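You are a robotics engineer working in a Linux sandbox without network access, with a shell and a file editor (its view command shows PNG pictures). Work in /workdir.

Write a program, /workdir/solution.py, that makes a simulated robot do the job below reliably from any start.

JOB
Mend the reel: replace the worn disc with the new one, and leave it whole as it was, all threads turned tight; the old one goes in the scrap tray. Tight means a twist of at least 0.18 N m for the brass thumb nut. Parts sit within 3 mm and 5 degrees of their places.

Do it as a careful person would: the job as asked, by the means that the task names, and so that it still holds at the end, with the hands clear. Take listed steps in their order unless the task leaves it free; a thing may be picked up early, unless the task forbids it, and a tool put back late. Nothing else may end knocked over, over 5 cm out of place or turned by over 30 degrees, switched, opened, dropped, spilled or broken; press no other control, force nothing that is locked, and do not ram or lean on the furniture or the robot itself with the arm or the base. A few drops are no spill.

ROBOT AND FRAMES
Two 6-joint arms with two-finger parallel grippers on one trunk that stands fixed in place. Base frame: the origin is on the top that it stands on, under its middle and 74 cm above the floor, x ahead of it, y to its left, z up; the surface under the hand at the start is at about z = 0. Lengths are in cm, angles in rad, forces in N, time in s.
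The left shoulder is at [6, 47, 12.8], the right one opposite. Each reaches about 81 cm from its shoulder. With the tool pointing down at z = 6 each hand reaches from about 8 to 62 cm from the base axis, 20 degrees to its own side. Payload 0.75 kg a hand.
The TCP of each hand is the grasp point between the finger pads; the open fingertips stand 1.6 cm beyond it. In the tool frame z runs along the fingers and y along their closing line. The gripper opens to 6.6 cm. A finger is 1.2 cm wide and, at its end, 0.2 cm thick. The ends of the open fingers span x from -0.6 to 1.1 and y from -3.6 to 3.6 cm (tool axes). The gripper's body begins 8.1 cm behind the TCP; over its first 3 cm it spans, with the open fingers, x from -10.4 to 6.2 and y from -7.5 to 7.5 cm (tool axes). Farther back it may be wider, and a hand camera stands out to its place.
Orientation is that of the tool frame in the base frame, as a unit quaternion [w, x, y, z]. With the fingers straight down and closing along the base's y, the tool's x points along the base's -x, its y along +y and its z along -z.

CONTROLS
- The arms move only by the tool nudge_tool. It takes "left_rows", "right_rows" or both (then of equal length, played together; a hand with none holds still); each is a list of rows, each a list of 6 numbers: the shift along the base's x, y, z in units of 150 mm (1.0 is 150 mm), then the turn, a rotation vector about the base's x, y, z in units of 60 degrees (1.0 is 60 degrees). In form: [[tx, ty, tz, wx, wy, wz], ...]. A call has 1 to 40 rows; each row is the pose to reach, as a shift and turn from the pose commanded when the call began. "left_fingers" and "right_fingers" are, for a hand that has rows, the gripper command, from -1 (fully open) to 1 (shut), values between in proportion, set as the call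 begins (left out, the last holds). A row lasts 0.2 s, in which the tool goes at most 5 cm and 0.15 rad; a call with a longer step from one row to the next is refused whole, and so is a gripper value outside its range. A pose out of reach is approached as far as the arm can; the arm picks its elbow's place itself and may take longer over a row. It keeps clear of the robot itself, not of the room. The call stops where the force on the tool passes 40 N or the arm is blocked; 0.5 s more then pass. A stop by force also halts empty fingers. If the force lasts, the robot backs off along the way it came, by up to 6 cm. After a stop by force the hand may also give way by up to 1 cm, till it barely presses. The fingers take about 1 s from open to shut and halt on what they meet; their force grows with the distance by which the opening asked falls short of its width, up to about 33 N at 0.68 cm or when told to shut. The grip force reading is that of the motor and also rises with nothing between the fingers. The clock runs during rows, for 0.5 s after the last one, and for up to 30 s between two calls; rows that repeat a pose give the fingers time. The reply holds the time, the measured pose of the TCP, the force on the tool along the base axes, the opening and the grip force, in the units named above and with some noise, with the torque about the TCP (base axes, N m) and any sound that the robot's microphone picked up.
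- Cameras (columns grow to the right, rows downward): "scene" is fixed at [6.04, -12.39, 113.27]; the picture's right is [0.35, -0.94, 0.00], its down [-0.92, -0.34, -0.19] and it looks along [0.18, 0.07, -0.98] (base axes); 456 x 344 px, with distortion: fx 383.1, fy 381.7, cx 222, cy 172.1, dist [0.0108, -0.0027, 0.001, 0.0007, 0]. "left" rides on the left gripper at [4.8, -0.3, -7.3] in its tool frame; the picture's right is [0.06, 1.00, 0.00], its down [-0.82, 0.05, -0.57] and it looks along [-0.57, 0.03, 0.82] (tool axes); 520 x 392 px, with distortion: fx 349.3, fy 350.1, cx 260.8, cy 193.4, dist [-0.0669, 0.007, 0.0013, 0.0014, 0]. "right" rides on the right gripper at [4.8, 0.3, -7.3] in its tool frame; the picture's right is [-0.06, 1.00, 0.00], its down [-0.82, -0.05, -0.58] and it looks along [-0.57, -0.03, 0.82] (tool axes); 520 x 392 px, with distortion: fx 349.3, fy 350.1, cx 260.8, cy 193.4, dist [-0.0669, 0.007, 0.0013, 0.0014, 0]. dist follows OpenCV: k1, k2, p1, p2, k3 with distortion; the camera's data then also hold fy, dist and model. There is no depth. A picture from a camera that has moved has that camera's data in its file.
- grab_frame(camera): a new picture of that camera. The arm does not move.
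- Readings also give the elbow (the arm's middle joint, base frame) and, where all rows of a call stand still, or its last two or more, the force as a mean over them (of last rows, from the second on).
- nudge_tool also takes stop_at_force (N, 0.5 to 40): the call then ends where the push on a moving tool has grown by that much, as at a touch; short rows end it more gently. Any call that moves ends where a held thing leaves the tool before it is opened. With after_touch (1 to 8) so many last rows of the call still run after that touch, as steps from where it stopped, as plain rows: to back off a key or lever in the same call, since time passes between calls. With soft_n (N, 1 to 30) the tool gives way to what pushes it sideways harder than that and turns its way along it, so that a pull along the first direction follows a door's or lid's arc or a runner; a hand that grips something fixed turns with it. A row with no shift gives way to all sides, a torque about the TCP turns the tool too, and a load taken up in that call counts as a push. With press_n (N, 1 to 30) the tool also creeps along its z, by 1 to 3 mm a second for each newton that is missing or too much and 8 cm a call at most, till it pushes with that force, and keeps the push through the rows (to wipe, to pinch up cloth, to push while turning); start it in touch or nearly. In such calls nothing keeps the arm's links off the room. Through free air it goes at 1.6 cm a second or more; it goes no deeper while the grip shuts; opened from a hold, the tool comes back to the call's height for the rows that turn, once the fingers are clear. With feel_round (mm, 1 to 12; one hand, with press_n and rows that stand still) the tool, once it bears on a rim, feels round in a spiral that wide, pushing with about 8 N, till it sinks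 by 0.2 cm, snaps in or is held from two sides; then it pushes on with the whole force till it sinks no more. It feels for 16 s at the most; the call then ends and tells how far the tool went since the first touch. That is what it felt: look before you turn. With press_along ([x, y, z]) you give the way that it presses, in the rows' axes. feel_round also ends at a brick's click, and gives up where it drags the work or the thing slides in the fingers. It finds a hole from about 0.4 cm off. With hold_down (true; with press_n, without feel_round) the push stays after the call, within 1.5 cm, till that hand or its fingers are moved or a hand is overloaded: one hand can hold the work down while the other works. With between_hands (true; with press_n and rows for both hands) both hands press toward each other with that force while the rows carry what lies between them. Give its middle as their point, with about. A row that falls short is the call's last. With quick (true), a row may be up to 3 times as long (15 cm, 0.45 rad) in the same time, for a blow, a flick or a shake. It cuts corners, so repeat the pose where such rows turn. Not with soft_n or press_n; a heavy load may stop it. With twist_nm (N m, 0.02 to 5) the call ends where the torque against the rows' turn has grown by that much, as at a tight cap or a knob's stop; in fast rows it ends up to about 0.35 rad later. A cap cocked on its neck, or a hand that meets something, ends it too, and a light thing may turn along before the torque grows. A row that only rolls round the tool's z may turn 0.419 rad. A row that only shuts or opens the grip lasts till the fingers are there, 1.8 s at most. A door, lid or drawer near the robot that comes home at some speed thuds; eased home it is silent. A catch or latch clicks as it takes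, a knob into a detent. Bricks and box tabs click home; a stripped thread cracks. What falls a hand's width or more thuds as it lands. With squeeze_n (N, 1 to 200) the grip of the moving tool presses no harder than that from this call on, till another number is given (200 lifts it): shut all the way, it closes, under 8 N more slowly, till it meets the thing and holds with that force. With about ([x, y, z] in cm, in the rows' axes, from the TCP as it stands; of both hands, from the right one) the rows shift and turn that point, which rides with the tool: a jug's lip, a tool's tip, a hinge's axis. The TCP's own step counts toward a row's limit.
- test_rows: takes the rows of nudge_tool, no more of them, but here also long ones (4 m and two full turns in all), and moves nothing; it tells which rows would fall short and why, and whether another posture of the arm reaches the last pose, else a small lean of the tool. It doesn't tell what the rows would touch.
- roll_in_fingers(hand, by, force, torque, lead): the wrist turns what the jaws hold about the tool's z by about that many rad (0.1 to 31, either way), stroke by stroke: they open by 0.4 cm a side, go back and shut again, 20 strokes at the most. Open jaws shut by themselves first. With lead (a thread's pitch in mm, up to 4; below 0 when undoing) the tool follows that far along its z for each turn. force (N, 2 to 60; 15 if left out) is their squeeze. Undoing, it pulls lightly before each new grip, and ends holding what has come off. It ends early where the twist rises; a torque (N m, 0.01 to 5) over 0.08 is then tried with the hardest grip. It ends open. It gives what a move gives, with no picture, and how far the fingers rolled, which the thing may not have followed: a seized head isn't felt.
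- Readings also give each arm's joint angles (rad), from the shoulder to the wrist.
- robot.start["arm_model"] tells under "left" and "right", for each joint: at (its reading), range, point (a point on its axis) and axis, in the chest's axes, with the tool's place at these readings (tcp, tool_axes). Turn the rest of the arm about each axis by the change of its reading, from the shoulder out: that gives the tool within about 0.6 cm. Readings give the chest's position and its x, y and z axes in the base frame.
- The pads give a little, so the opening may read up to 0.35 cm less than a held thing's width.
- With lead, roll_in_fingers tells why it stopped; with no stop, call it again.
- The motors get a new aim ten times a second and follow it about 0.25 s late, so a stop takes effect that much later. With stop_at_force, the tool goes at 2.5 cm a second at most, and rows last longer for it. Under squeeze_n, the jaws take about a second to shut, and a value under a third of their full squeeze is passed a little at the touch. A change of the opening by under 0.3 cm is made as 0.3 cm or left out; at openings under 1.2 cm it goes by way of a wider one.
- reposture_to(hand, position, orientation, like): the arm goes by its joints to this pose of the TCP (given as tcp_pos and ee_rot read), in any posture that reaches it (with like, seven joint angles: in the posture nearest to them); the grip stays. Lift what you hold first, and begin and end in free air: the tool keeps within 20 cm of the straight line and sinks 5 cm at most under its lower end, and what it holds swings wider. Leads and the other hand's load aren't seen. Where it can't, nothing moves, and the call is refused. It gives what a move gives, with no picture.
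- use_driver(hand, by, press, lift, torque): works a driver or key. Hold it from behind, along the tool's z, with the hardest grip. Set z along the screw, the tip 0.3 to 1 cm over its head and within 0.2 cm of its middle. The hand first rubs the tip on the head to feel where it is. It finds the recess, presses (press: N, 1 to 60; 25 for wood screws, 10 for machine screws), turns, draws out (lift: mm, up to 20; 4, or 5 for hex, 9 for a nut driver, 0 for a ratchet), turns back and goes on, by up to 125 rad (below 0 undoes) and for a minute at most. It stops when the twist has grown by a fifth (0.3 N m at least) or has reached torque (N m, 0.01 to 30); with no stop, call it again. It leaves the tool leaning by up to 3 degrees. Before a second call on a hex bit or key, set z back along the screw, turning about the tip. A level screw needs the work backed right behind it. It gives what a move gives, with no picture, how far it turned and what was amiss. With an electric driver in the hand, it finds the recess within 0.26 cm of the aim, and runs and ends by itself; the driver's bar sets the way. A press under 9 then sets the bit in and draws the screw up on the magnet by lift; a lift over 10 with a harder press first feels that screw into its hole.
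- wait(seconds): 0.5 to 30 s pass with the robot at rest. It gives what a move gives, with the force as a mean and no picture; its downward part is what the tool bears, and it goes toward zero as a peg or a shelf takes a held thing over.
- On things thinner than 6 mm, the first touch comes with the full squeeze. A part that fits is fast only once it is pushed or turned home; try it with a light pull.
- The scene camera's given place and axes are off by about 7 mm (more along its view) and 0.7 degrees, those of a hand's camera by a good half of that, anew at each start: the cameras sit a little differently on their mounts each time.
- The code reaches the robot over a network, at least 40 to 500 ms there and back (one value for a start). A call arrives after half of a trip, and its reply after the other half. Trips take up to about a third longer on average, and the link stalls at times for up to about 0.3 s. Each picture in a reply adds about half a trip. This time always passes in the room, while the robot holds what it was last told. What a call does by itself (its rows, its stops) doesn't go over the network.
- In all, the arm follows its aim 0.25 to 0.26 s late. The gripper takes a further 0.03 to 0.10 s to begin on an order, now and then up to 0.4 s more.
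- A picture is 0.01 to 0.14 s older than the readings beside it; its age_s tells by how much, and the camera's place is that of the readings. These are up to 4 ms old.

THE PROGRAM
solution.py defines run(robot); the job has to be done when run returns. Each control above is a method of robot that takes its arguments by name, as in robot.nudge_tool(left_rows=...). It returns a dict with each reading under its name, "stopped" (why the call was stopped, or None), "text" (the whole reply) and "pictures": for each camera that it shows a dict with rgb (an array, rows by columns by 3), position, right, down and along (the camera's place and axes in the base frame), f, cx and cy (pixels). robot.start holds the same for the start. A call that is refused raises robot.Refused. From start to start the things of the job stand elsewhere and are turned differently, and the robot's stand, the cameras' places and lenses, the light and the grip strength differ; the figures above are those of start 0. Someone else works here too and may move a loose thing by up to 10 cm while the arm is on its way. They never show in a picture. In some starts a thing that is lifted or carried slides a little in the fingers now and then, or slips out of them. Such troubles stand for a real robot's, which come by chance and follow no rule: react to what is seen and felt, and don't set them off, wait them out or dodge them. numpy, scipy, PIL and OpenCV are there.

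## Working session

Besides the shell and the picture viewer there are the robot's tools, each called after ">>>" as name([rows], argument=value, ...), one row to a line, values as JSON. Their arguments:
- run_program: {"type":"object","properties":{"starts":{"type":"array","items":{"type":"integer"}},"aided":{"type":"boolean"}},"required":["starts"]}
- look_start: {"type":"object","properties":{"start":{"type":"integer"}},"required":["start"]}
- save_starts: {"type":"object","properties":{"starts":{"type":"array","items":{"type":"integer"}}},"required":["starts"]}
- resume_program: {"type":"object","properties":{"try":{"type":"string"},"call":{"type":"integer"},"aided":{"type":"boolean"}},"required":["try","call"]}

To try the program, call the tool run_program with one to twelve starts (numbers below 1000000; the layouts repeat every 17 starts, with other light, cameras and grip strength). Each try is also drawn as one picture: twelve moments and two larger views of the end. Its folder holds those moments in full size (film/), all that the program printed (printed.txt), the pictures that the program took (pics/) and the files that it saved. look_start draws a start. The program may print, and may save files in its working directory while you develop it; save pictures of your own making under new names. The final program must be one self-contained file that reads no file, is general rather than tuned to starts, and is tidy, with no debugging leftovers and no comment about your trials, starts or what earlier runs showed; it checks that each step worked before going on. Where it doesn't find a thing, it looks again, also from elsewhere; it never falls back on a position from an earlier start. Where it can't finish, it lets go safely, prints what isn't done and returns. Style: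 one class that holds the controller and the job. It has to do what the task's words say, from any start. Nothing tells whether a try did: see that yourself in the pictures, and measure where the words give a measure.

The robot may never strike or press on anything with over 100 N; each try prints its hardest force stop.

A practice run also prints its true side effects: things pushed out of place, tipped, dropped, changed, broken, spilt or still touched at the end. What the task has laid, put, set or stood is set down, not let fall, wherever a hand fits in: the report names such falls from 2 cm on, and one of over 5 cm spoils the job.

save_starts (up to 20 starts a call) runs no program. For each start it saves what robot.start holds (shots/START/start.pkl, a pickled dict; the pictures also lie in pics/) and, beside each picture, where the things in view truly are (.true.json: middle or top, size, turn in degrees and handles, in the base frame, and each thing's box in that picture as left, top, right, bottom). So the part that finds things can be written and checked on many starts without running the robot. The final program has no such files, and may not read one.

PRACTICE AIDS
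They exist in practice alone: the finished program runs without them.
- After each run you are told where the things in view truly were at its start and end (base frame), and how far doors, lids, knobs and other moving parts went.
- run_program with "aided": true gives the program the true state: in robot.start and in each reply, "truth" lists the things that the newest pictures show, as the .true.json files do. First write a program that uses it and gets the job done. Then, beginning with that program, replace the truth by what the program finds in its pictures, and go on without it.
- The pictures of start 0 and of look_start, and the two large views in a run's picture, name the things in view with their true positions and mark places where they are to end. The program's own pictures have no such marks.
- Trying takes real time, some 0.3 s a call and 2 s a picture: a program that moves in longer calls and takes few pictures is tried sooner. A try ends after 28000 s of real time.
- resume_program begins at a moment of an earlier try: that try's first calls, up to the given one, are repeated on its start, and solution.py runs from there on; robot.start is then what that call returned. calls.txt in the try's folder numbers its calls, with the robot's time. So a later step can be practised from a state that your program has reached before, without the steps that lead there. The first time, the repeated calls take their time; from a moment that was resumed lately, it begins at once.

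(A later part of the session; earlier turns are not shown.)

View /workdir/runs/016_start11/film.png

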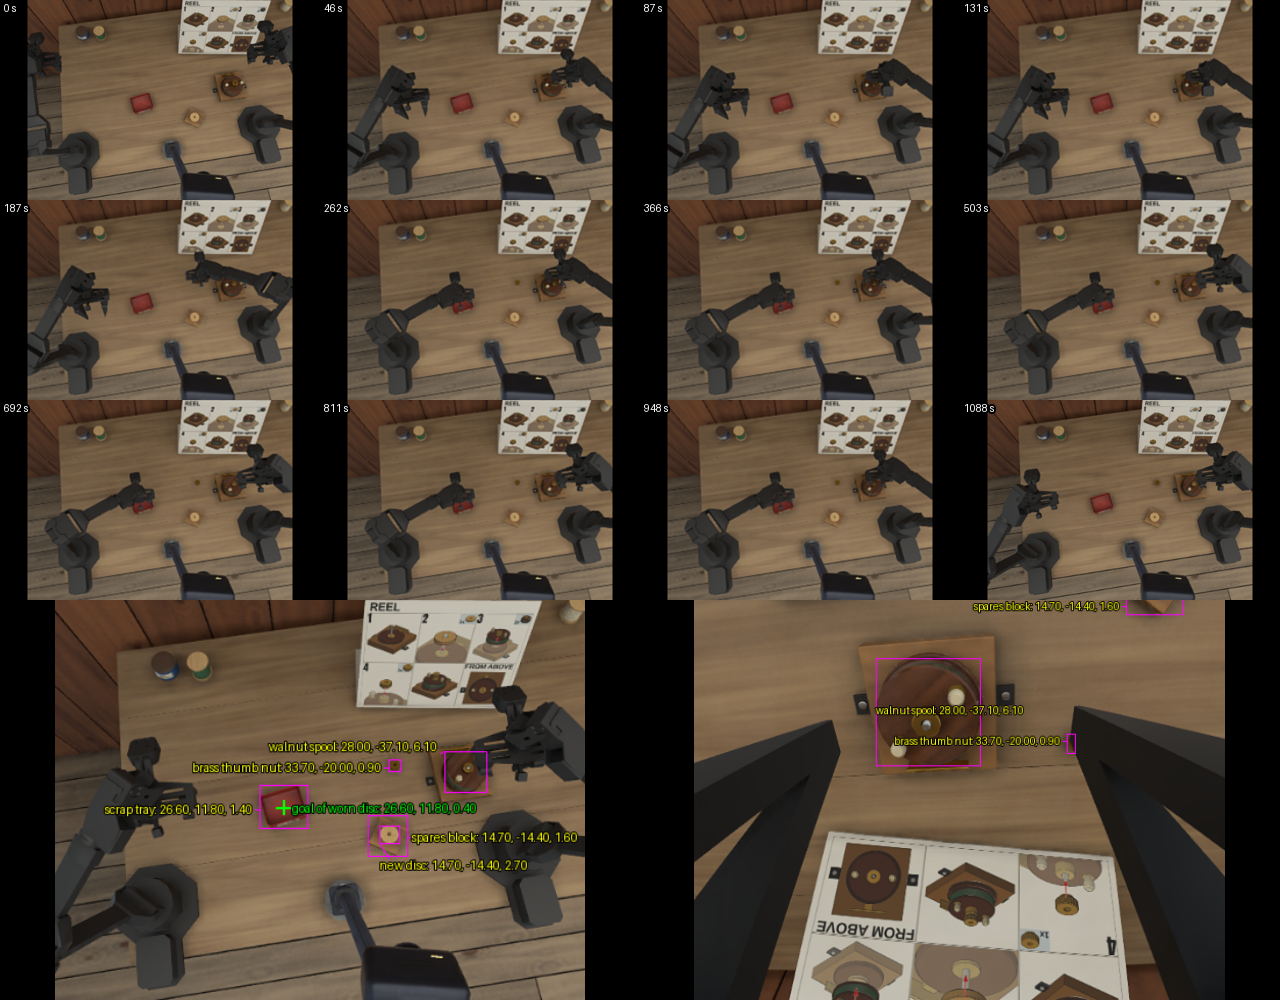

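```bash
cd /workdir && wc -l dev/*.py && sed -n 1,330p dev/core.py
```

```text
    48 dev/base.py
    13 dev/calls.py
   916 dev/core.py
   357 dev/core_old.py
   762 dev/core_v1.py
    21 dev/e1.py
    20 dev/e2.py
    21 dev/e3.py
    42 dev/e4.py
    28 dev/e5.py
    20 dev/e6.py
    16 dev/e7.py
    13 dev/e8.py
    11 dev/e9.py
     9 dev/ed.py
     8 dev/err.py
    31 dev/err2.py
    38 dev/fingfit.py
     1 dev/full.py
    19 dev/geo.py
    89 dev/hooks.py
    20 dev/mont.py
    48 dev/off.py
    40 dev/reelfit.py
    39 dev/sysid.py
    84 dev/t.py
   146 dev/vis.py
  2860 total
"""Mends the reel: nut off, spool off, worn disc to the scrap tray, new disc on, spool on, nut tight.

Lengths are in cm. The arms' readings are some millimetres and degrees off, so every part is measured
with the hand camera, by fitting its outline to the picture's edges, just before it is touched.
"""
from types import SimpleNamespace as Data

import cv2
import numpy as np
from numpy.linalg import inv, norm
from scipy.optimize import least_squares
from scipy.spatial.transform import Rotation

UP = np.array([0., 0., 1.])
DOWN = np.diag([-1., 1., -1.])
OTHER = {'left': 'right', 'right': 'left'}
JOINTS = [0, 1, 3, 4, 5, 6]
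PLAY = np.array([.003, .005, .004, .001, .001, .003])    # how far friction lets each joint trail, rad
TIP = 1.6           # the fingertips beyond the TCP
STUD = 8.85         # the spindle's top
CRUISE = 11.        # the height at which things pass over the reel
PITCH = .125        # of the nut's thread
TIGHT = .24         # the twist that counts as tight, N m: what the job asks and a margin
STROKE = 5.2        # how far the wrist turns the nut in one grip, rad
SURVEY = [('right', -30), ('left', 11), ('left', 29), ('right', -9)]
TABLE = np.stack(np.meshgrid(np.arange(-10., 56), np.arange(-55., 56), 0., indexing='ij'), -1)[:, :, 0]

# Shapes are lists of ('round', x, y, radius, z0, z1, edges) and ('box', x0, x1, y0, y1, z0, z1, edges).
# The edges that show well: t far top, n near top, b near bottom, s sides; h marks a hole, which hides nothing.
PLATE = [('round', 0, 0, 5.6, 2.51, 3.27, 'tb')]
BASE = PLATE + [('box', -6.72, 8.26, -7.01, 7.01, 0, 2.29, 'tnbs'), ('box', 5.2, 7.3, -3.7, 3.7, 2.2, 4, ''),
                ('box', -1.2, 1.2, 7, 9.25, 0, .2, 'tb'), ('box', -1.2, 1.2, -9.25, -7, 0, .2, 'tb'),
                ('round', 0, 8.29, .39, .2, .68, 'tb'), ('round', 0, -8.29, .39, .2, .68, 'tb'),
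                ('round', 0, 0, .4, 3.8, STUD, 's')]
SPOOL = [('round', 0, 0, 5.2, 0, .5, ''), ('round', 0, 0, 4.8, .5, 2.5, ''), ('round', 0, 0, 5.2, 2.55, 2.78, 'tb'),
         ('round', 0, 0, 1.36, 3, 4.3, 'bs')]
KNOBS = [('round', 0, y, r, z0, z1, edges) for y in (-3.89, 3.89)
         for r, z0, z1, edges in ((.77, 4.2, 4.75, 'ts'), (.8, 3, 4.2, ''))]
BORE = [('round', 0, 0, 1.36, 4.3, 4.4, 'tnh'), ('round', 0, 0, .5, 4.3, 4.4, 'tnh')]
NUT = [('round', 0, 0, 1.48, .72, 1.7, 'tbs'), ('round', 0, 0, 1.41, 1.7, 1.8, 'nh'), ('round', 0, 0, .46, 1, 1.8, 'tnh'),
       ('round', 0, 0, .85, 0, .72, '')]
NUT_FACE = [('round', 0, 0, 1.42, 1.7, 1.8, 'tn'), NUT[2]]
DISC = [('round', 0, 0, 2.4, 0, .9, 'tnbs'), ('round', 0, 0, .5, 0, .9, 'tnh')]
TRAY = [('box', -4.5, 4.5, -5.5, 5.5, 0, 2.8, 'tnb')]


def frame(rotation=None, position=(0, 0, 0)):
    pose = np.eye(4)
    pose[:3, 3] = position
    if rotation is not None:
        pose[:3, :3] = rotation
    return pose


def turn(vector):
    return Rotation.from_rotvec(vector).as_matrix()


def twist(x):
    return frame(turn(x[3:]), x[:3])


def gap(goal, pose):
    """The shift and the turn that lead from pose to goal."""
    return np.r_[goal[:3, 3] - pose[:3, 3], Rotation.from_matrix(goal[:3, :3] @ pose[:3, :3].T).as_rotvec()]


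def apply(pose, points):
    return np.asarray(points) @ pose[:3, :3].T + pose[:3, 3]


def upright(position, yaw=0.):
    return frame(turn(UP * yaw), position)


def shifted(pose, shift):
    return frame(None, shift) @ pose


def yaw_of(pose):
    return np.arctan2(-pose[0, 1], pose[1, 1])


def righting(axis):
    """The smallest turn that sets axis upright."""
    normal = np.cross(axis, UP)
    return turn(normal * np.arctan2(norm(normal), axis[2]) / max(norm(normal), 1e-12))


def raised(shape, height):
    return [solid[:-3] + (solid[-3] + height, solid[-2] + height, solid[-1]) for solid in shape]


def ring(radius, z):
    angles = np.arange(24) * np.pi / 12
    return np.c_[radius * np.cos(angles), radius * np.sin(angles), z + 0 * angles]


def half_turn(angle):
    """The smallest angle that differs from the given one by half turns."""
    return (angle + np.pi / 2) % np.pi - np.pi / 2


class ReelMender:
    def __init__(self, robot):
        self.robot = robot
        self.now = dict(robot.start)
        self.arms = {hand: Data(model=robot.start['arm_model'][hand], lean=np.eye(3), doubt=.06, mount=None,
                                part=None, held=None, parked=False) for hand in OTHER}
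        for hand, arm in self.arms.items():
            arm.aim = turn(UP * yaw_of(self.pose(hand))) @ DOWN
            arm.shoulder = np.add(self.now['chest position'], arm.model['point'][1])

        # core: the round solids, which look alike at any turn; rests: the heights at which it may be found;
        # grip: the TCP from its foot; seat: its foot on the reel; mouth: where its hole begins.
        def thing(name, shape, core, radius, top, rests, turns=0, **more):
            return Data(name=name, shape=shape, core=core, radius=radius, top=top, rests=rests, pose=None, lost=False,
                        turns=np.radians(np.arange(0, turns + 1, 5)), **more)
        disc = dict(width=4.8, gape=6.6, squeeze=20, grip=(.3, 0, 1.8), seat=3.8, mouth=0)
        self.worn = thing('worn disc', DISC, DISC, 2.4, .9, (0, 3), **disc)
        self.new = thing('new disc', DISC, DISC, 2.4, .9, (0, 2.2), **disc)
        self.spool = thing('spool', SPOOL + KNOBS + BORE, SPOOL + BORE, 5.2, 5, (0, 3.6), 175,
                           width=2.75, gape=3.7, squeeze=200, grip=(.3, 0, 5), seat=3.6, mouth=1.1)
        self.nut = thing('nut', NUT, NUT, 1.5, 1.8, (0, 3, 7),
                         width=3, gape=4.2, squeeze=200, grip=(0, 0, 2), seat=8, mouth=0)
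        self.tray = thing('scrap tray', TRAY, None, 7, 2.8, (0,), 175)
        self.reel = thing('reel', BASE, PLATE + raised(SPOOL, 3.6) + raised(NUT, 8), 10.5, 9.8, (0,), 355)
        self.parts = [self.worn, self.new, self.spool, self.nut]
        self.taken = []
        self.tight = False
        self.free = self.spool_yaw = self.block = None

    # ---- moving ----

    def call(self, control, **arguments):
        reply = getattr(self.robot, control)(**arguments)
        self.now.update(reply)
        return reply

    def lean(self, hand):
        """The turn from the read pose to the true one; it goes round with the first joint."""
        heading = turn(UP * self.now[hand + '_joint angles'][0])
        return heading @ self.arms[hand].lean @ heading.T

    def pose(self, hand):
        w, x, y, z = self.now[hand + '_ee_rot']
        return frame(self.lean(hand) @ Rotation.from_quat([x, y, z, w]).as_matrix(), self.now[hand + '_tcp_pos'])

    def lead(self, hand, move):
        """The way that a command has to go beyond move, as friction makes each turning joint trail."""
        model, chain, columns = self.arms[hand].model, frame(None, self.now['chest position']), []
        for j in JOINTS:
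            axis, point = np.array(model['axis'][j]), np.array(model['point'][j])
            way = chain[:3, :3] @ axis
            columns.append(np.r_[np.cross(way, self.now[hand + '_tcp_pos'] - apply(chain, point)), way])
            rotation = turn(axis * (self.now[hand + '_joint angles'][j] - model['at'][j]))
            chain = chain @ frame(rotation, point - rotation @ point)
        jacobian = np.array(columns).T
        return jacobian @ (PLAY * np.clip(np.linalg.lstsq(jacobian, move, rcond=1e-3)[0] / .002, -1, 1))

    def nudge(self, hand, move, lead=None, stride=3., swing=.13, rest=0, **options):
        """Shifts and turns the commanded pose by move; it goes further by lead first and takes that back."""
        count = int(max(1, np.ceil(norm(move[:3]) / stride), np.ceil(norm(move[3:]) / swing)))
        path = [move * k / count for k in range(1, count + 1)]
        if lead is not None:
            path = [row + lead for row in path + [move] * 3] + [move]
        rows = np.array(path + [move] * rest) / np.repeat([15, np.radians(60)], 3)
        reply = self.call('nudge_tool', **{hand + '_rows': rows.tolist()}, **options)
        arm = self.arms[hand]
        arm.aim = self.lean(hand).T @ self.pose(hand)[:3, :3] if reply['stopped'] else turn(move[3:]) @ arm.aim
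        part = arm.part
        if part:
            part.pose = self.pose(hand) @ arm.held
            if 'left the tool' in (reply['stopped'] or '') or self.now[hand + '_width'] < part.width - 1:
                part.lost, arm.part = True, None
                raise RuntimeError(f'the {part.name} slipped out of the fingers')
        return reply

    def miss(self, hand, goal):
        move = gap(goal, self.pose(hand))
        return np.r_[move[:3], self.lean(hand).T @ move[3:]]

    def go(self, hand, goal, within=.4, tries=4):
        """A straight move that is corrected until the readings agree with goal."""
        for _ in range(tries):
            move = self.miss(hand, goal)
            if max(norm(move[:3]), norm(move[3:]) * 6) < within:
                return
            stopped = self.nudge(hand, move, self.lead(hand, move), 2 if self.arms[hand].part else 3)['stopped']
            if stopped:
                raise RuntimeError(f'the {hand} hand was stopped: {stopped}')
        if norm(self.miss(hand, goal)[:3]) > within + 1.5:
            raise RuntimeError(f'the {hand} hand did not get to {goal[:3, 3].round()}')

    def reaches(self, hand, position, spare=0.):
        return norm(position + 20 * UP - self.arms[hand].shoulder, axis=-1) < 60 - spare

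    def rise(self, hand, height):
        """Goes straight up, and toward the shoulder as far as the reach asks for it."""
        goal = self.pose(hand)
        if goal[2, 3] < height - .5:
            goal[2, 3] = height
            while not self.reaches(hand, goal[:3, 3]):
                goal[:2, 3] += (self.arms[hand].shoulder - goal[:3, 3])[:2] * .01
            self.go(hand, goal, 1)

    def travel(self, hand, goal, within=.4):
        """Takes the tool to goal over all that stands on the table and round the mast."""
        arm = self.arms[hand]
        if not self.arms[OTHER[hand]].parked and (hand == 'left' or goal[1, 3] > -20):
            self.stand_by(OTHER[hand])
        arm.parked = False
        here, there = self.pose(hand)[:3, 3], goal[:3, 3]
        way = (there - here)[:2]
        if norm(way) > 7:
            height = CRUISE + (arm.part.grip[2] if arm.part else TIP)
            self.rise(hand, height)
            over = shifted(goal, UP * max(0, height - there[2]))
            share = -here[:2] @ way / (way @ way)
            nearest = here[:2] + share * way
            if .1 < share < .9 and norm(nearest) < 14:
                self.go(hand, frame(goal[:3, :3], [*nearest * 16 / norm(nearest), over[2, 3]]), 2)
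            self.go(hand, over, 1)
        self.go(hand, goal, within)

    def stand_by(self, hand):
        self.rise(hand, 15)
        self.go(hand, self.tool_at([20, np.sign(self.arms[hand].shoulder[1]) * 33, 32]), 2)
        self.arms[hand].parked = True

    def slide(self, hand, goal, pace=.25, slack=0., force=6.):
        """Goes straight up or down to goal in short steps; returns the way that is left if it is held up."""
        sense, left, loads = np.sign(self.miss(hand, goal)[2]), [], []
        way = np.r_[sense * UP, 0, 0, 0]
        while True:
            move = self.miss(hand, goal)
            left.append(move[2] * sense)
            loads.append(-sense * self.now[hand + '_wrist_force'][2])
            if left[-1] < .1:
                return 0.
            recent = left[1:][-4:]
            behind = pace * (len(recent) - 1) - np.ptp(recent or 0)
            if len(left) > 2 and (behind > 2.2 * pace or loads[-1] > np.median(loads[1:-1]) + force):
                self.nudge(hand, self.lead(hand, -way) - max(behind, .1) * way)
                return left[-1]
            move[:2] *= .7 * max(0, 1 - slack / (norm(move[:2]) + 1e-9))
            move[2], move[3:] = sense * pace, (.15 if slack else .4) * move[3:]
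            if self.nudge(hand, move + 1.5 * self.lead(hand, way) * (len(left) == 1))['stopped']:
                return left[-1]

    def roll(self, hand, angle, swing=.3, **options):
        """Turns the last joint alone; a positive angle is clockwise from above."""
        return self.nudge(hand, np.r_[0, 0, 0, self.arms[hand].aim[:, 2] * angle], swing=swing, **options)

    def fingers(self, hand, width, **options):
        self.nudge(hand, np.zeros(6), rest=4, **{hand + '_fingers': float(np.clip(1 - width / 3.3, -1, 1))}, **options)
        return self.now[hand + '_width']

    @staticmethod
    def tool_at(position, yaw=0.):
        return frame(turn(UP * yaw) @ DOWN, position)

    # ---- seeing ----

    def look(self, hand):
        return self.view_of(self.call('grab_frame', camera=hand)['pictures'][hand], hand)

    def view_of(self, picture, hand):
        rgb = np.asarray(picture['rgb'], np.float32)
        view = Data(lens=picture, rgb=rgb, tone=cv2.GaussianBlur(np.log(rgb + 25), (0, 0), .8), hand=hand,
                    tool=self.pose(hand), width=self.now[hand + '_width'])
        mount = self.arms[hand].mount
        if mount is None:
            axes = Rotation.from_matrix(np.array([picture[k] for k in ('right', 'down', 'along')]).T).as_matrix()
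            mount = inv(view.tool) @ frame(axes, picture['position'])
        view.mount, view.camera = mount, view.tool @ mount
        view.covered = self.finger_mask(view)
        smooth = cv2.GaussianBlur(view.tone, (0, 0), 1.2)
        dx, dy = (cv2.Sobel(smooth, cv2.CV_32F, *order) / 4 for order in ((1, 0), (0, 1)))
        xx, xy, yy = (3 * (a * b).sum(-1) - 8 * a.mean(-1) * b.mean(-1) for a, b in ((dx, dx), (dx, dy), (dy, dy)))
        view.grain = np.float32(np.dstack([xx - yy, 2 * xy]) * (~view.covered / (xx + yy + .03 ** 2))[..., None])
        return view

    @staticmethod
    def project(view, points):
        """Pixels of points that are given in the camera's axes."""
        lens, depth = view.lens, np.maximum(points[..., 2], .1)
        x, y = np.clip(points[..., 0] / depth, -1.5, 1.5), np.clip(points[..., 1] / depth, -1.5, 1.5)
        k1, k2, p1, p2, k3 = lens['dist']
        r2 = x * x + y * y
        radial = 1 + r2 * (k1 + r2 * (k2 + r2 * k3))
        return np.stack([lens['f'] * (x * radial + 2 * p1 * x * y + p2 * (r2 + 2 * x * x)) + lens['cx'],
                         lens['fy'] * (y * radial + p1 * (r2 + 2 * y * y) + 2 * p2 * x * y) + lens['cy']], -1)

    @staticmethod
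    def finger_corners(width, side):
        y = width / 2
        return np.array([(1.39, y + 1.51, -1.4), (.8, y + .16, TIP), (.8, y, TIP), (-.2, y, TIP),
                         (-2.38, y + .61, -4.4)]) * [1, side, 1]

    def finger_mask(self, view):
        mask = np.zeros(view.rgb.shape[:2], np.uint8)
        for side in (-1, 1):
            p = self.project(view, apply(inv(view.mount), self.finger_corners(view.width, side)))
            outer, inner = p[1] + (p[0] - p[1]) * (1.7 if view.width < 3.8 else 6), p[3] + (p[4] - p[3]) * 2
            polygon = np.vstack([outer + [side * 600, -40], outer, p[1:4], inner, inner + [side * 900, 0]])
            cv2.fillPoly(mask, [polygon.round().astype(np.int32)], 1)
        return cv2.dilate(mask, np.ones((9, 9), np.uint8)) > 0

    def normals(self, view, pose, points, tangents):
        pixels = self.project(view, apply(pose, points))
        along = self.project(view, apply(pose, points + .01 * tangents)) - pixels
        return pixels, along[:, ::-1] * [-1, 1] / (norm(along, axis=1)[:, None] + 1e-12)

    @staticmethod
    def edges(view, pixels, normals, reach):
        """Offsets and strengths of the colour edges within reach of each pixel, along its normal."""
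        offsets = np.arange(-reach - 1, reach + 1.01, .5)
        lines = pixels[:, None] + offsets[:, None] * normals[:, None]
        profile = sum(cv2.remap(view.tone, (lines + aside * normals[:, None, ::-1] * [-1, 1]).astype(np.float32), None,
                                cv2.INTER_CUBIC, borderMode=cv2.BORDER_REPLICATE) for aside in (-1.2, 0, 1.2)) / 3
        change = profile[:, 2:] - profile[:, :-2]
        slope = np.sqrt(change.mean(-1) ** 2 + 9 * change.var(-1))
        a, b, c = slope[:, :-2], slope[:, 1:-1], slope[:, 2:]
        peak = (b > a) & (b >= c) & (b > .012)
        return offsets[2:-2] + .25 * (a - c) / np.minimum(a - 2 * b + c, -1e-9) * peak, b * peak

    def calibrate(self, hand):
        """Finds how the camera sits on the gripper from the fingers' edges at two openings."""
        views = []
```

```bash
cd /workdir && sed -n 330,640p dev/core.py
```

```text
        views = []
        for width in (3, 6.6):
            self.fingers(hand, width)
            views.append(self.look(hand))
        x = np.zeros(6)
        for reach in (35, 20, 10, 5, 3, 2):
            found = []
            for view in views:
                lines = [(corners[a], corners[b], np.linspace(*span)[:, None])
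                         for corners in (self.finger_corners(view.width, side) for side in (-1, 1))
                         for a, b, span in ((1, 0, (.12, 1, 14)), (2, 3, (.2, .8, 6)), (3, 4, (.05, .9, 24)))]
                points = np.vstack([a + (b - a) * s for a, b, s in lines])
                tangents = np.vstack([(b - a) + 0 * s for a, b, s in lines])
                pixels, normals = self.normals(view, inv(twist(x) @ views[0].mount), points, tangents)
                offsets, strength = self.edges(view, pixels, normals, reach)
                hits = pixels + normals * np.take_along_axis(offsets, strength.argmax(1)[:, None], 1)
                found.append((points, hits, normals * (strength.max(1) > .06)[:, None]))
            points, hits, normals = map(np.vstack, zip(*found))

            def misses(x):
                pixels = self.project(view, apply(inv(twist(x) @ views[0].mount), points))
                return np.r_[((pixels - hits) * normals).sum(1), x / [.6, .6, .6, .01, .01, .01]]
            result = least_squares(misses, x, loss='cauchy', f_scale=reach / 4)
            x = result.x
        share = np.mean((abs(result.fun[:-6]) < .7) & normals.any(1))
        if share > .6:
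            self.arms[hand].mount = twist(x) @ views[0].mount
        return share > .6

    @staticmethod
    def solid_edges(solid, eye, spacing):
        """Pieces (points, tangents) of the edges that one solid shows to the eye."""
        wanted = solid[-1]
        if solid[0] == 'round':
            x, y, radius, z0, z1 = solid[1:6]
            facing = np.arctan2(eye[1] - y, eye[0] - x)
            half = np.arccos(min(1, radius / max(np.hypot(eye[0] - x, eye[1] - y), 1e-6)))
            count = int(np.clip(2 * np.pi * radius / spacing, 20, 90))
            angles = (np.arange(count) + .5) * 2 * np.pi / count - np.pi
            near = abs(angles) < half
            for edge, part, z in (('t', ~near, z1), ('n', near, z1), ('b', near, z0)):
                if edge in wanted:
                    cos, sin = np.cos(angles[part] + facing), np.sin(angles[part] + facing)
                    yield np.c_[x + radius * cos, y + radius * sin, z + 0 * cos], np.c_[-sin, cos, 0 * cos]
            if 's' in wanted and half > .6:
                heights = np.linspace(z0, z1, max(2, int(1.5 * (z1 - z0) / spacing)) + 2)[1:-1, None] * UP
                for angle in (facing - half, facing + half):
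                    yield heights + [x + radius * np.cos(angle), y + radius * np.sin(angle), 0], UP + 0 * heights
            return
        ends = np.reshape(solid[1:7], (3, 2))
        seen = np.c_[eye < ends[:, 0], eye > ends[:, 1]]
        for axis, (a, b) in enumerate(((1, 2), (0, 2), (0, 1))):
            for i, j in ((0, 0), (0, 1), (1, 0), (1, 1)):
                edge = 's' if axis == 2 else 'b' if j == 0 else 'n' if seen[a, i] else 't'
                if edge in wanted and (seen[a, i] != seen[b, j] or (edge == 'n' and seen[b, j])):
                    along = np.linspace(*ends[axis], max(2, int(np.ptp(ends[axis]) / spacing)) + 2)[1:-1]
                    points = np.zeros((len(along), 3))
                    points[:, axis], points[:, a], points[:, b] = along, ends[a, i], ends[b, j]
                    yield points, np.eye(3)[axis] + 0 * points

    @staticmethod
    def hides(solid, eye, points, margin=.08):
        rays = np.where(abs(eye - points) < 1e-6, 1e-6, eye - points)
        if solid[0] == 'round':
            x, y, radius, z0, z1 = solid[1:6]
            enter, leave = np.sort((np.array([[z0 + .05], [z1 - .05]]) - points[:, 2]) / rays[:, 2], 0).clip(0, 1)
            off, flat = points[:, :2] - [x, y], rays[:, :2]
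            nearest = np.clip(-(off * flat).sum(1) / (flat ** 2).sum(1), enter, leave)
            return (leave > enter) & (norm(off + nearest[:, None] * flat, axis=1) < radius + margin)
        ends = np.reshape(solid[1:7], (3, 2)) + np.outer([margin, margin, -.05], [-1, 1])
        crossings = np.sort((ends - points[..., None]) / rays[..., None], -1).clip(0, 1)
        return crossings[..., 0].max(1) < crossings[..., 1].min(1)

    def outline(self, shape, eye, spacing=.4):
        pieces = [(points, tangents, np.full(len(points), k)) for k, solid in enumerate(shape)
                  for points, tangents in self.solid_edges(solid, eye, spacing)]
        points, tangents, owner = map(np.concatenate, zip(*pieces))
        seen = np.ones(len(points), bool)
        for k, solid in enumerate(shape):
            if 'h' not in solid[-1]:
                seen &= (owner == k) | ~self.hides(solid, eye, points)
        return points[seen], tangents[seen]

    @staticmethod
    def in_sight(view, pixels):
        rows, columns = view.covered.shape
        u, v = pixels[..., 0].round().astype(int), pixels[..., 1].round().astype(int)
        return (u > 2) & (u < columns - 3) & (v > 2) & (v < rows - 3) & \
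            ~view.covered[v.clip(0, rows - 1), u.clip(0, columns - 1)]

    def search(self, view, shape, pose, span, pitch=.2, turns=(0,)):
        """Slides the shape about pose, in its own x and y, to where the picture's edges follow it best."""
        steps = np.arange(-round(span / pitch), round(span / pitch) + 1) * pitch
        grid = np.stack(np.meshgrid(steps, steps, [0.]), -1).reshape(-1, 3)
        best = Data(pose=pose, score=-np.inf)
        for angle in turns:
            turned = pose @ upright((0, 0, 0), angle)
            seen_from = inv(view.camera) @ turned
            points, tangents = self.outline(shape, inv(seen_from)[:3, 3], .7)
            nx, ny = self.normals(view, seen_from, points, tangents)[1].T
            pixels = self.project(view, apply(seen_from, grid[:, None] + points)).astype(np.float32)
            found = cv2.remap(view.grain, pixels, None, cv2.INTER_LINEAR)
            score = (found * np.c_[nx * nx - ny * ny, 2 * nx * ny]).sum(-1).mean(1)
            if score.max() > best.score:
                best = Data(pose=turned @ frame(None, grid[score.argmax()]), score=score.max())
        return best

    def fit(self, view, shape, pose, doubt):
        """Refines pose on the picture's edges; doubt is how far its six values may be off."""
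        start, x, stiffness = inv(view.camera) @ pose, np.zeros(6), 1 / np.square(doubt)
        for reach in (8, 6, 4, 2.5, 2):
            points, tangents = self.outline(shape, inv(start @ twist(x))[:3, 3], .3)
            pixels, normals = self.normals(view, start @ twist(x), points, tangents)
            seen = self.in_sight(view, pixels)
            if seen.sum() < 15:
                return Data(pose=pose, match=0., seen=0.)
            points, pixels, normals = points[seen], pixels[seen], normals[seen]
            offsets, strength = self.edges(view, pixels, normals, reach)
            choice = (np.minimum(strength, .15) ** .7 * np.exp(-1.4 * (offsets / reach) ** 2)).argmax(1)[:, None]
            hits = pixels + normals * np.take_along_axis(offsets, choice, 1)
            trust = np.minimum(np.take_along_axis(strength, choice, 1)[:, 0] / .05, 1)

            def misses(x):
                return ((self.project(view, apply(start @ twist(x), points)) - hits) * normals).sum(1)
            for _ in range(4):
                miss = misses(x)
                slopes = np.array([misses(x + dx) - miss for dx in np.eye(6) * 1e-4]) * 1e4
                weighted = slopes * trust / (1 + (4 * miss / reach) ** 2) * (2 / reach) ** 2
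                x = x - np.linalg.solve(weighted @ slopes.T + np.diag(stiffness), weighted @ miss + stiffness * x)
        return Data(pose=pose @ twist(x), match=np.mean((abs(miss) < 1) & (trust > 0)), seen=seen.mean())

    def level(self, view, pose):
        """Takes the lean of a thing that stands upright as the hand's own; returns the thing's pose without it."""
        arm, rotation = self.arms[view.hand], righting(pose[:3, 2])
        heading = turn(UP * self.now[view.hand + '_joint angles'][0])
        arm.lean, arm.doubt = heading.T @ rotation @ heading @ arm.lean, .012
        about_tool = frame(rotation, view.tool[:3, 3] - rotation @ view.tool[:3, 3])
        view.tool, view.camera = about_tool @ view.tool, about_tool @ view.camera
        return about_tool @ pose

    def tones(self, view, points, blur=1.):
        """The picture's colours at points of the room, and which of these points are in sight."""
        pixels = self.project(view, apply(inv(view.camera), points)).astype(np.float32)
        tones = cv2.remap(cv2.GaussianBlur(view.tone, (0, 0), blur), np.array(pixels, ndmin=3), None, cv2.INTER_LINEAR)
        return tones.reshape(points.shape), self.in_sight(view, pixels)

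    @staticmethod
    def is_red(tones):
        return tones @ [1, -2, 1] > .25

    # ---- finding ----

    def survey(self, hand, y, x=17):
        """A picture from high above, looking straight down."""
        self.travel(hand, frame(turn([0, .55, 0]) @ DOWN, [x, y, 32]), 1)
        self.arms[hand].parked = abs(y) > 25
        if self.arms[hand].mount is None:
            self.calibrate(hand)
        return self.look(hand)

    def map_table(self, views):
        """Marks the places that show bare table in every picture."""
        seen, other = np.zeros((2,) + TABLE.shape[:2], bool)
        for view in views:
            tones, shown = self.tones(view, TABLE, 3)
            tint = tones - np.median(tones[shown], 0)
            seen |= shown
            other |= shown & ((abs(tint @ [1, 0, -1]) > .2) | (abs(tint @ [1, -2, 1]) > .14) | (abs(tint.mean(-1) + .1) > .6))
        self.free = seen & ~other

    def spot(self, view, thing):
        """Searches a whole picture for a thing; returns how well it matches, and its pose."""
        if thing is self.tray:
            tones, shown = self.tones(view, TABLE + 1.5 * UP)
            count, labels, stats, _ = cv2.connectedComponentsWithStats(np.uint8(shown & self.is_red(tones)))
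            blobs = [(stats[k, 4] / 100, upright(TABLE[labels == k].mean(0))) for k in range(1, count) if 25 < stats[k, 4] < 150]
            return max(blobs, key=lambda blob: blob[0], default=(0, None))
        tiles = [upright((x, y, z)) for x in range(0, 60, 12) for y in range(-60, 61, 12) for z in thing.rests]
        hits = [self.search(view, thing.core, tile, 6, .25) for tile in tiles
                if (abs(self.project(view, (inv(view.camera) @ tile)[:3, 3]) - [260, 196]) < [330, 270]).all()]
        for hit in sorted(hits, key=lambda hit: -hit.score)[:6]:
            found = self.fit(view, thing.core, hit.pose, [1, 1, 1, .03, .03, .01])
            if found.match > .72 and found.seen > .6 and self.looks_like(view, thing, found.pose):
                return hit.score, upright(found.pose[:3, 3])
        return 0, None

    def looks_like(self, view, thing, pose):
        """Tells the dark disc from the pale one."""
        if thing.shape is not DISC:
            return True
        face, shown = self.tones(view, apply(pose, ring(1.5, .9)))
        dark = np.median(face[shown, 0]) < np.median(view.tone[~view.covered, 0]) - .2
        return dark == (thing is self.worn)

    def find(self, thing, views=()):
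        """Finds a thing in the given pictures, else in new ones from more and more places."""
        score, pose = max((self.spot(view, thing) for view in views), key=lambda hit: hit[0], default=(0, None))
        last = 0 if thing.pose is None else thing.pose[1, 3]
        places = sorted(SURVEY, key=lambda place: abs(place[1] - last))
        for hand, y, x in [(hand, y + shift, x) for shift, x in ((0, 17), (-6, 24), (5, 12)) for hand, y in places]:
            if score:
                break
            score, pose = self.spot(self.survey(hand, y, x), thing)
        if not score:
            raise LookupError(f'the {thing.name} is nowhere to be seen')
        thing.pose = pose

    def measure(self, view, thing, span):
        """Corrects a thing's pose, and the hand's lean, by a close picture; tells whether the thing was there."""
        shape = thing.shape
        if thing is self.reel:
            shape = shape + [solid for part in self.stack() for solid in raised(part.core, part.seat)]
        pose = self.search(view, shape, thing.pose, span, .2, thing.turns).pose
        doubt = self.arms[view.hand].doubt * (2 if thing is self.reel else .3 if thing is self.tray else 1)
        found = self.fit(view, shape, pose, [1, 1, 1, doubt, doubt, .001 if shape is thing.core else .05])
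        if found.match < .55 or found.seen < .3:
            return False
        pose = found.pose if thing is self.tray else self.level(view, found.pose)
        thing.pose, thing.lost = upright(pose[:3, 3], yaw_of(pose)), False
        return True

    def sight(self, hand, thing):
        """Measures a thing from two heights."""
        self.fingers(hand, 6.6)
        back = np.clip(thing.radius - 3.5, 0, 1.5)
        for offset, span in (((-3 - back, 0, 10), 4.4), ((-back, 0, 6 if thing is self.tray else 4), 1.4)):
            self.travel(hand, self.tool_at(thing.pose[:3, 3] + offset + thing.top * UP))
            view = self.look(hand)
            if not self.measure(view, thing, span):
                self.find(thing, [view])
                raise RuntimeError(f'the {thing.name} was not where it had been')
        return view

    def in_hand(self, hand):
        """Measures how the held part sits in the fingers; returns the picture with that part covered."""
        arm, view = self.arms[hand], self.look(hand)
        part, is_spool = arm.part, arm.part is self.spool
        shape = NUT_FACE if part is self.nut else part.shape
        whole = Data(**{**vars(view), 'covered': view.covered & is_spool})
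        hits = [self.search(view, shape, view.tool @ shifted(arm.held, UP * slid), .8, .1, np.arange(-2, 3) * .1 * is_spool)
                for slid in (0, .3, .6, -.3)]
        found = max((self.fit(whole, shape, hit.pose, [.5, .5, .5, .1, .1, .1 if is_spool else .001]) for hit in hits),
                    key=lambda found: found.match)
        if found.match < .5:
            raise RuntimeError(f'the {part.name} does not sit well in the fingers')
        arm.held = inv(view.tool) @ found.pose
        rims = np.vstack([ring(part.radius + .15, z) for z in (0, min(part.top, 3))])
        hull = cv2.convexHull(self.project(view, apply(inv(view.mount) @ arm.held, rims)).astype(np.int32))
        view.covered = cv2.fillConvexPoly(np.uint8(view.covered), hull, 1) > 0
        view.grain[view.covered] = 0
        return view

    def free_place(self, part, hands):
        """A place on the bare table, within reach of the hands and near the reel, with room for part and fingers."""
        room = cv2.distanceTransform(np.uint8(self.free), cv2.DIST_L2, 5) - 1.5
        things = [(thing.pose[:3, 3], thing.radius) for thing in (self.reel, self.tray, self.spool, self.nut, self.worn, self.new)
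                  if thing is not part and thing.pose is not None]
        for position, radius in things + [(self.block, 6), (np.zeros(3), 11)] + self.taken:
            room = np.minimum(room, norm((TABLE - position)[..., :2], axis=-1) - radius)
        score = np.minimum(room - max(part.radius, 3.5), 4) - .06 * norm(TABLE - self.reel.pose[:3, 3], axis=-1)
        for hand in hands:
            score[~self.reaches(hand, TABLE + 15 * UP, 1) | (norm(TABLE - self.arms[hand].shoulder, axis=-1) < 25)] = -np.inf
        best = np.unravel_index(score.argmax(), score.shape)
        if not room[best] > part.radius:
            raise LookupError(f'there is no room to put the {part.name} down')
        return TABLE[best]

    # ---- handling ----

    def grip(self, hand, part, squeeze=None):
        if abs(self.fingers(hand, 0, squeeze_n=squeeze or part.squeeze) - part.width + .1) > .4:
            part.lost = True
            raise RuntimeError(f'the fingers missed the {part.name}')
        self.arms[hand].part, self.arms[hand].held = part, inv(self.pose(hand)) @ part.pose

    def release(self, hand, lift=0.):
        """Opens the fingers a little, and draws them straight up by lift."""
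        arm, start = self.arms[hand], self.pose(hand)
        part, arm.part = arm.part, None
        part.pose = upright(part.pose[:3, 3], yaw_of(part.pose))
        self.fingers(hand, part.width + 1.1)
        if lift:
            self.slide(hand, shifted(start, lift * UP), .6, force=20)

    def holding_at(self, hand, position, yaw=0.):
        """The tool's pose, turned by yaw, that holds its part upright at position."""
        held, tool = self.arms[hand].held, self.tool_at((0, 0, 0), yaw)
        if self.arms[hand].part is not self.nut:
            tool = frame(righting((tool @ held)[:3, 2])) @ tool
        return shifted(tool, position - (tool @ held)[:3, 3])

    def pick(self, hand, part):
        """Takes a part from where it lies and lifts it clear."""
        self.sight(hand, part)
        if part is self.new and 1.5 < part.pose[2, 3] < 2.7:
            self.block = part.pose[:3, 3]
        yaw = half_turn(yaw_of(part.pose)) if part is self.spool else 0.
        goal = self.tool_at(part.pose[:3, 3] + turn(UP * yaw) @ part.grip, yaw)
        lift = STUD + .7 - part.seat if self.on_reel(part) else 2.
        self.fingers(hand, part.gape)
        self.go(hand, shifted(goal, 2 * UP), .15)
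        self.go(hand, goal, .12)
        self.grip(hand, part)
        if self.slide(hand, shifted(self.pose(hand), lift * UP), .5, .1, 20) > .3:
            raise RuntimeError(f'the {part.name} does not come up')

    def set_down(self, hand, position):
        """Lowers the held part until something bears it; tells whether that is at about the height of position."""
        self.go(hand, self.holding_at(hand, position + 1.8 * UP))
        return .1 < self.slide(hand, self.holding_at(hand, position - 1.3 * UP), slack=.2) < 2.4
```

```bash
cd /workdir && sed -n 640,920p dev/core.py
```

```text
    def park(self, hand, hands=None):
        """Puts the held part on the table where the hands can get it."""
        part = self.arms[hand].part
        for _ in range(3):
            place = self.free_place(part, hands or [hand])
            self.travel(hand, self.holding_at(hand, place + 6 * UP))
            self.in_hand(hand)
            if self.set_down(hand, place):
                return self.release(hand, 2)
            self.taken.append((place, 8))
        raise RuntimeError(f'the {part.name} found no rest on the table')

    def fetch(self, hand, part):
        """Gets a part into the hand; the other hand passes it over the table where this one cannot reach it."""
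        if not self.reaches(hand, part.pose[:3, 3] * [1, 1, 0] + 12 * UP):
            self.pick(OTHER[hand], part)
            self.park(OTHER[hand], OTHER)
        self.pick(hand, part)

    # ---- the nut ----

    def wind(self, angle=None):
        """Turns the right wrist to that reading, or else back to where the camera looks ahead."""
        joints = self.now['right_joint angles']
        self.roll('right', (joints[0] if angle is None else angle) - joints[6])

    def take_hold(self, height, squeeze=None):
        """Grips the nut on its stud, where its foot is at that height."""
        self.nut.pose = shifted(self.reel.pose, height * UP)
        self.go('right', self.tool_at(self.nut.pose[:3, 3] + UP * self.nut.grip[2], yaw_of(self.pose('right'))), .14)
        self.grip('right', self.nut, squeeze)

    def comes_off(self):
        """Pulls lightly at the held nut, and lets it back if the thread holds it."""
        start, force = self.pose('right')[2, 3], self.now['right_wrist_force'][2]
        up, pulled = np.r_[UP, 0, 0, 0], np.zeros(6)
        for pull in (.3 * up + 1.5 * self.lead('right', up), .4 * up, .5 * up, .5 * up):
            self.nudge('right', pull, rest=2)
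            pulled += pull
            if self.pose('right')[2, 3] > start + .7:
                return True
            if self.now['right_wrist_force'][2] < force - 10:
                break
        self.nudge('right', -pulled)
        return False

    def unscrew(self):
        self.sight('right', self.reel)
        self.fingers('right', self.nut.gape)
        height = np.clip(self.height(self.nut), self.nut.seat, STUD)
        self.tight = False
        for _ in range(14):
            self.wind(STROKE / 2)
            self.take_hold(height)
            self.roll('right', -STROKE)
            height = min(STUD, height + PITCH * STROKE / 2 / np.pi)
            if height > STUD - .25 and self.comes_off():
                self.rise('right', self.pose('right')[2, 3] + 1.5)
                self.wind()
                self.arms['right'].held = inv(self.tool_at(self.nut.grip))
                return
            self.release('right')
        raise RuntimeError('the nut does not come off')

    def twist_of_step(self):
        return self.roll('right', .04, rest=6)['right_wrist_torque'][2]

    def tighten(self, height):
        """Turns the nut on by small steps in the hardest grip; returns the twist reached beyond the wrist's friction."""
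        self.wind(-1)
        friction = np.mean([self.twist_of_step() for _ in range(5)][1:])
        self.take_hold(height)
        twists, reached = [0.], 0.
        while reached < TIGHT + .04 and len(twists) < 15:
            twists.append(self.twist_of_step() - friction)
            reached = max(reached, np.mean(twists[-2:]))
        return reached

    def screw(self):
        """Runs the nut down in a light grip until it bears, and tightens it."""
        self.fingers('right', self.nut.gape)
        height = np.clip(self.height(self.nut), self.nut.seat, STUD - .1)
        for stroke in range(12):
            self.wind(-STROKE / 2)
            self.take_hold(height, 12)
            bears = self.roll('right', STROKE, .2, twist_nm=.1)['stopped']
            height = max(self.nut.seat, height - PITCH * STROKE / 2 / np.pi)
            self.release('right')
            if bears or stroke > 7:
                if self.tighten(height) > TIGHT:
                    self.tight = True
                    return self.check('right', self.nut)
                self.release('right')
        self.nut.lost = True
        raise RuntimeError('the nut does not draw tight')

    # ---- the job ----

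    def height(self, part):
        return part.pose[2, 3] - self.reel.pose[2, 3]

    def on_reel(self, part):
        return part.pose is not None and norm((part.pose - self.reel.pose)[:2, 3]) < .9 and \
            self.height(part) + part.mouth < STUD + .5

    def stack(self):
        """The parts on the spindle, from the bottom up."""
        return [part for part in self.parts if self.on_reel(part)]

    def seated(self, part):
        if part is self.spool and abs(half_turn(yaw_of(part.pose) - yaw_of(self.reel.pose) - self.spool_yaw)) > .06:
            return False
        return (part is self.nut and not self.tight) or abs(self.height(part) - part.seat) < .4

    def scrapped(self):
        return (abs(apply(inv(self.tray.pose), self.worn.pose[:3, 3])) < [3, 4, 1.5]).all()

    def look_round(self):
        """Finds the things and the free table, and notes how the parts sit on the reel."""
        for hand in OTHER:
            self.rise(hand, 33)
        views = [self.survey(hand, y) for hand, y in SURVEY]
        self.map_table(views)
        for thing in (self.reel, self.new, self.tray):
            self.find(thing, views)
        self.block = self.new.pose[:3, 3]
        self.stock_reel()
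        view = self.sight('right', self.reel)
        self.reel.turns = (0,)
        self.stock_reel()
        pose = self.search(view, SPOOL + KNOBS, self.spool.pose, 0, turns=self.spool.turns).pose
        self.spool.pose = upright(pose[:3, 3], yaw_of(self.fit(view, SPOOL + KNOBS, pose, [.1, .1, .1, .01, .01, .1]).pose))
        self.spool_yaw = yaw_of(self.spool.pose) - yaw_of(self.reel.pose)

    def stock_reel(self):
        for part in (self.worn, self.spool, self.nut):
            part.pose = shifted(self.reel.pose, part.seat * UP)

    def thread(self, part):
        """Leads the held part's hole onto the spindle and down it."""
        def at(height):
            yaw = yaw_of(self.reel.pose) + self.spool_yaw - yaw_of(frame(DOWN) @ self.arms['right'].held)
            return self.holding_at('right', self.reel.pose[:3, 3] + height * UP, half_turn(yaw) * (part is self.spool))
        rim = STUD - part.mouth
        self.travel('right', at(STUD + 1.6))
        view = self.in_hand('right')
        if part is not self.spool and not self.measure(view, self.reel, 1):
            raise RuntimeError('the spindle is not to be seen')
        self.go('right', at(rim + 1.6), .08, 6)
        if part is self.nut:
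            for _ in range(6):
                if .5 < self.slide('right', at(rim - 1)) < 1.4 and norm(self.miss('right', at(0))[:2]) < .12:
                    return
                self.slide('right', at(rim + .8), .4)
            raise RuntimeError('the nut does not settle on the stud')
        if self.slide('right', at(rim - .8)):
            self.nudge('right', np.zeros(6), rest=2, press_n=5, feel_round=4)
        aside = self.miss('right', at(0))[:3] * [-1, -1, 0]
        self.slide('right', shifted(at(part.seat + .8), aside), .4, .1, 10)
        if not .5 < self.slide('right', shifted(at(part.seat - 1), aside), slack=.15) < 1.5:
            raise RuntimeError(f'the {part.name} does not go down the spindle')

    def check(self, hand, part):
        """Lets go of the part and measures from above how it lies."""
        self.release(hand, 3 if self.on_reel(part) else 2.8)
        part.lost = True
        self.rise(hand, 13 if self.on_reel(part) else 8)
        self.fingers(hand, 6.6)
        if self.on_reel(part):
            self.go(hand, self.tool_at(self.reel.pose[:3, 3] + 13.5 * UP))
        view = self.look(hand)
        if self.on_reel(part):
            self.measure(view, self.reel, 1)
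        if part is self.nut:
            self.measure(view, self.spool, .4)
        if not self.measure(view, part, 1.4):
            raise RuntimeError(f'the {part.name} is not where it was put')

    def put_on(self, part):
        self.fetch('right', part)
        self.thread(part)
        self.check('right', part)

    def take_off(self, part):
        if part is self.worn:
            return self.scrap()
        if part is self.nut:
            self.unscrew()
        else:
            self.pick('right', part)
        self.park('right')

    def hand_for(self, thing):
        return 'right' if self.reaches('right', thing.pose[:3, 3] * [1, 1, 0] + 13 * UP) else 'left'

    def scrap(self):
        hand = self.hand_for(self.tray)
        self.sight(hand, self.tray)
        self.fetch(hand, self.worn)
        place = apply(self.tray.pose, (0, 0, .4))
        self.travel(hand, self.holding_at(hand, place + 4.5 * UP))
        view = self.in_hand(hand)
        tones, shown = self.tones(view, apply(self.tray.pose, np.vstack([ring(3.6, .4), ring(2.8, .4)])))
        if self.is_red(tones[shown]).mean() < .8 or not self.set_down(hand, place):
            raise RuntimeError('the scrap tray is not under the hand')
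        self.check(hand, self.worn)

    def free_hands(self):
        """Lets go of what a setback has left in the fingers, where it is safe."""
        for hand, arm in self.arms.items():
            if arm.part and self.on_reel(arm.part) and self.seated(arm.part):
                self.release(hand)
            elif arm.part:
                self.slide(hand, shifted(self.pose(hand), UP * max(1, STUD + .7 - self.height(arm.part))), .5, .1, 20)
                self.park(hand)
            if self.now[hand + '_width'] < 6:
                self.fingers(hand, min(6.6, self.now[hand + '_width'] + 1))
                self.rise(hand, 13)
                self.fingers(hand, 6.6)
        if abs(yaw_of(self.pose('right'))) > 1.6:
            self.wind()

    def step(self):
        """Does the next thing that the state of the parts asks for; tells whether the job is done."""
        wanted, stack = self.parts[1:], self.stack()
        lost = [part for part in self.parts if part.lost]
        if self.spool_yaw is None:
            self.look_round()
        elif lost:
            self.find(lost[0])
            self.sight(self.hand_for(lost[0]), lost[0])
        elif not all(part is due and self.seated(part) for part, due in zip(stack, wanted)):
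            self.take_off(stack[-1])
        elif not self.scrapped():
            self.scrap()
        elif len(stack) < len(wanted):
            self.put_on(wanted[len(stack)])
        elif not self.tight:
            self.screw()
        else:
            return True
        return False

    def undone(self):
        if self.spool_yaw is None:
            return ['the whole job']
        jobs = [(self.scrapped(), 'the worn disc is not in the scrap tray'), (self.tight, 'the nut is not tight')]
        jobs += [(self.on_reel(part) and self.seated(part), f'the {part.name} is not in its place') for part in self.parts[1:]]
        return [words for done, words in jobs if not done]

    def run(self):
        setback = None
        for _ in range(45):
            try:
                if setback:
                    self.free_hands()
                    setback = None
                if self.step():
                    break
            except (RuntimeError, self.robot.Refused) as error:
                setback = error
                print('Setback:', error)
            except LookupError as error:
                print('Giving up:', error)
                break
        for leave in [self.free_hands] + [lambda hand=hand: self.stand_by(hand) for hand in OTHER]:
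            try:
                leave()
            except (RuntimeError, LookupError, self.robot.Refused) as error:
                print('Setback:', error)
        undone = self.undone()
        print('Not done: ' + '; '.join(undone) if undone else 'The reel is mended.')


def run(robot):
    ReelMender(robot).run()
```

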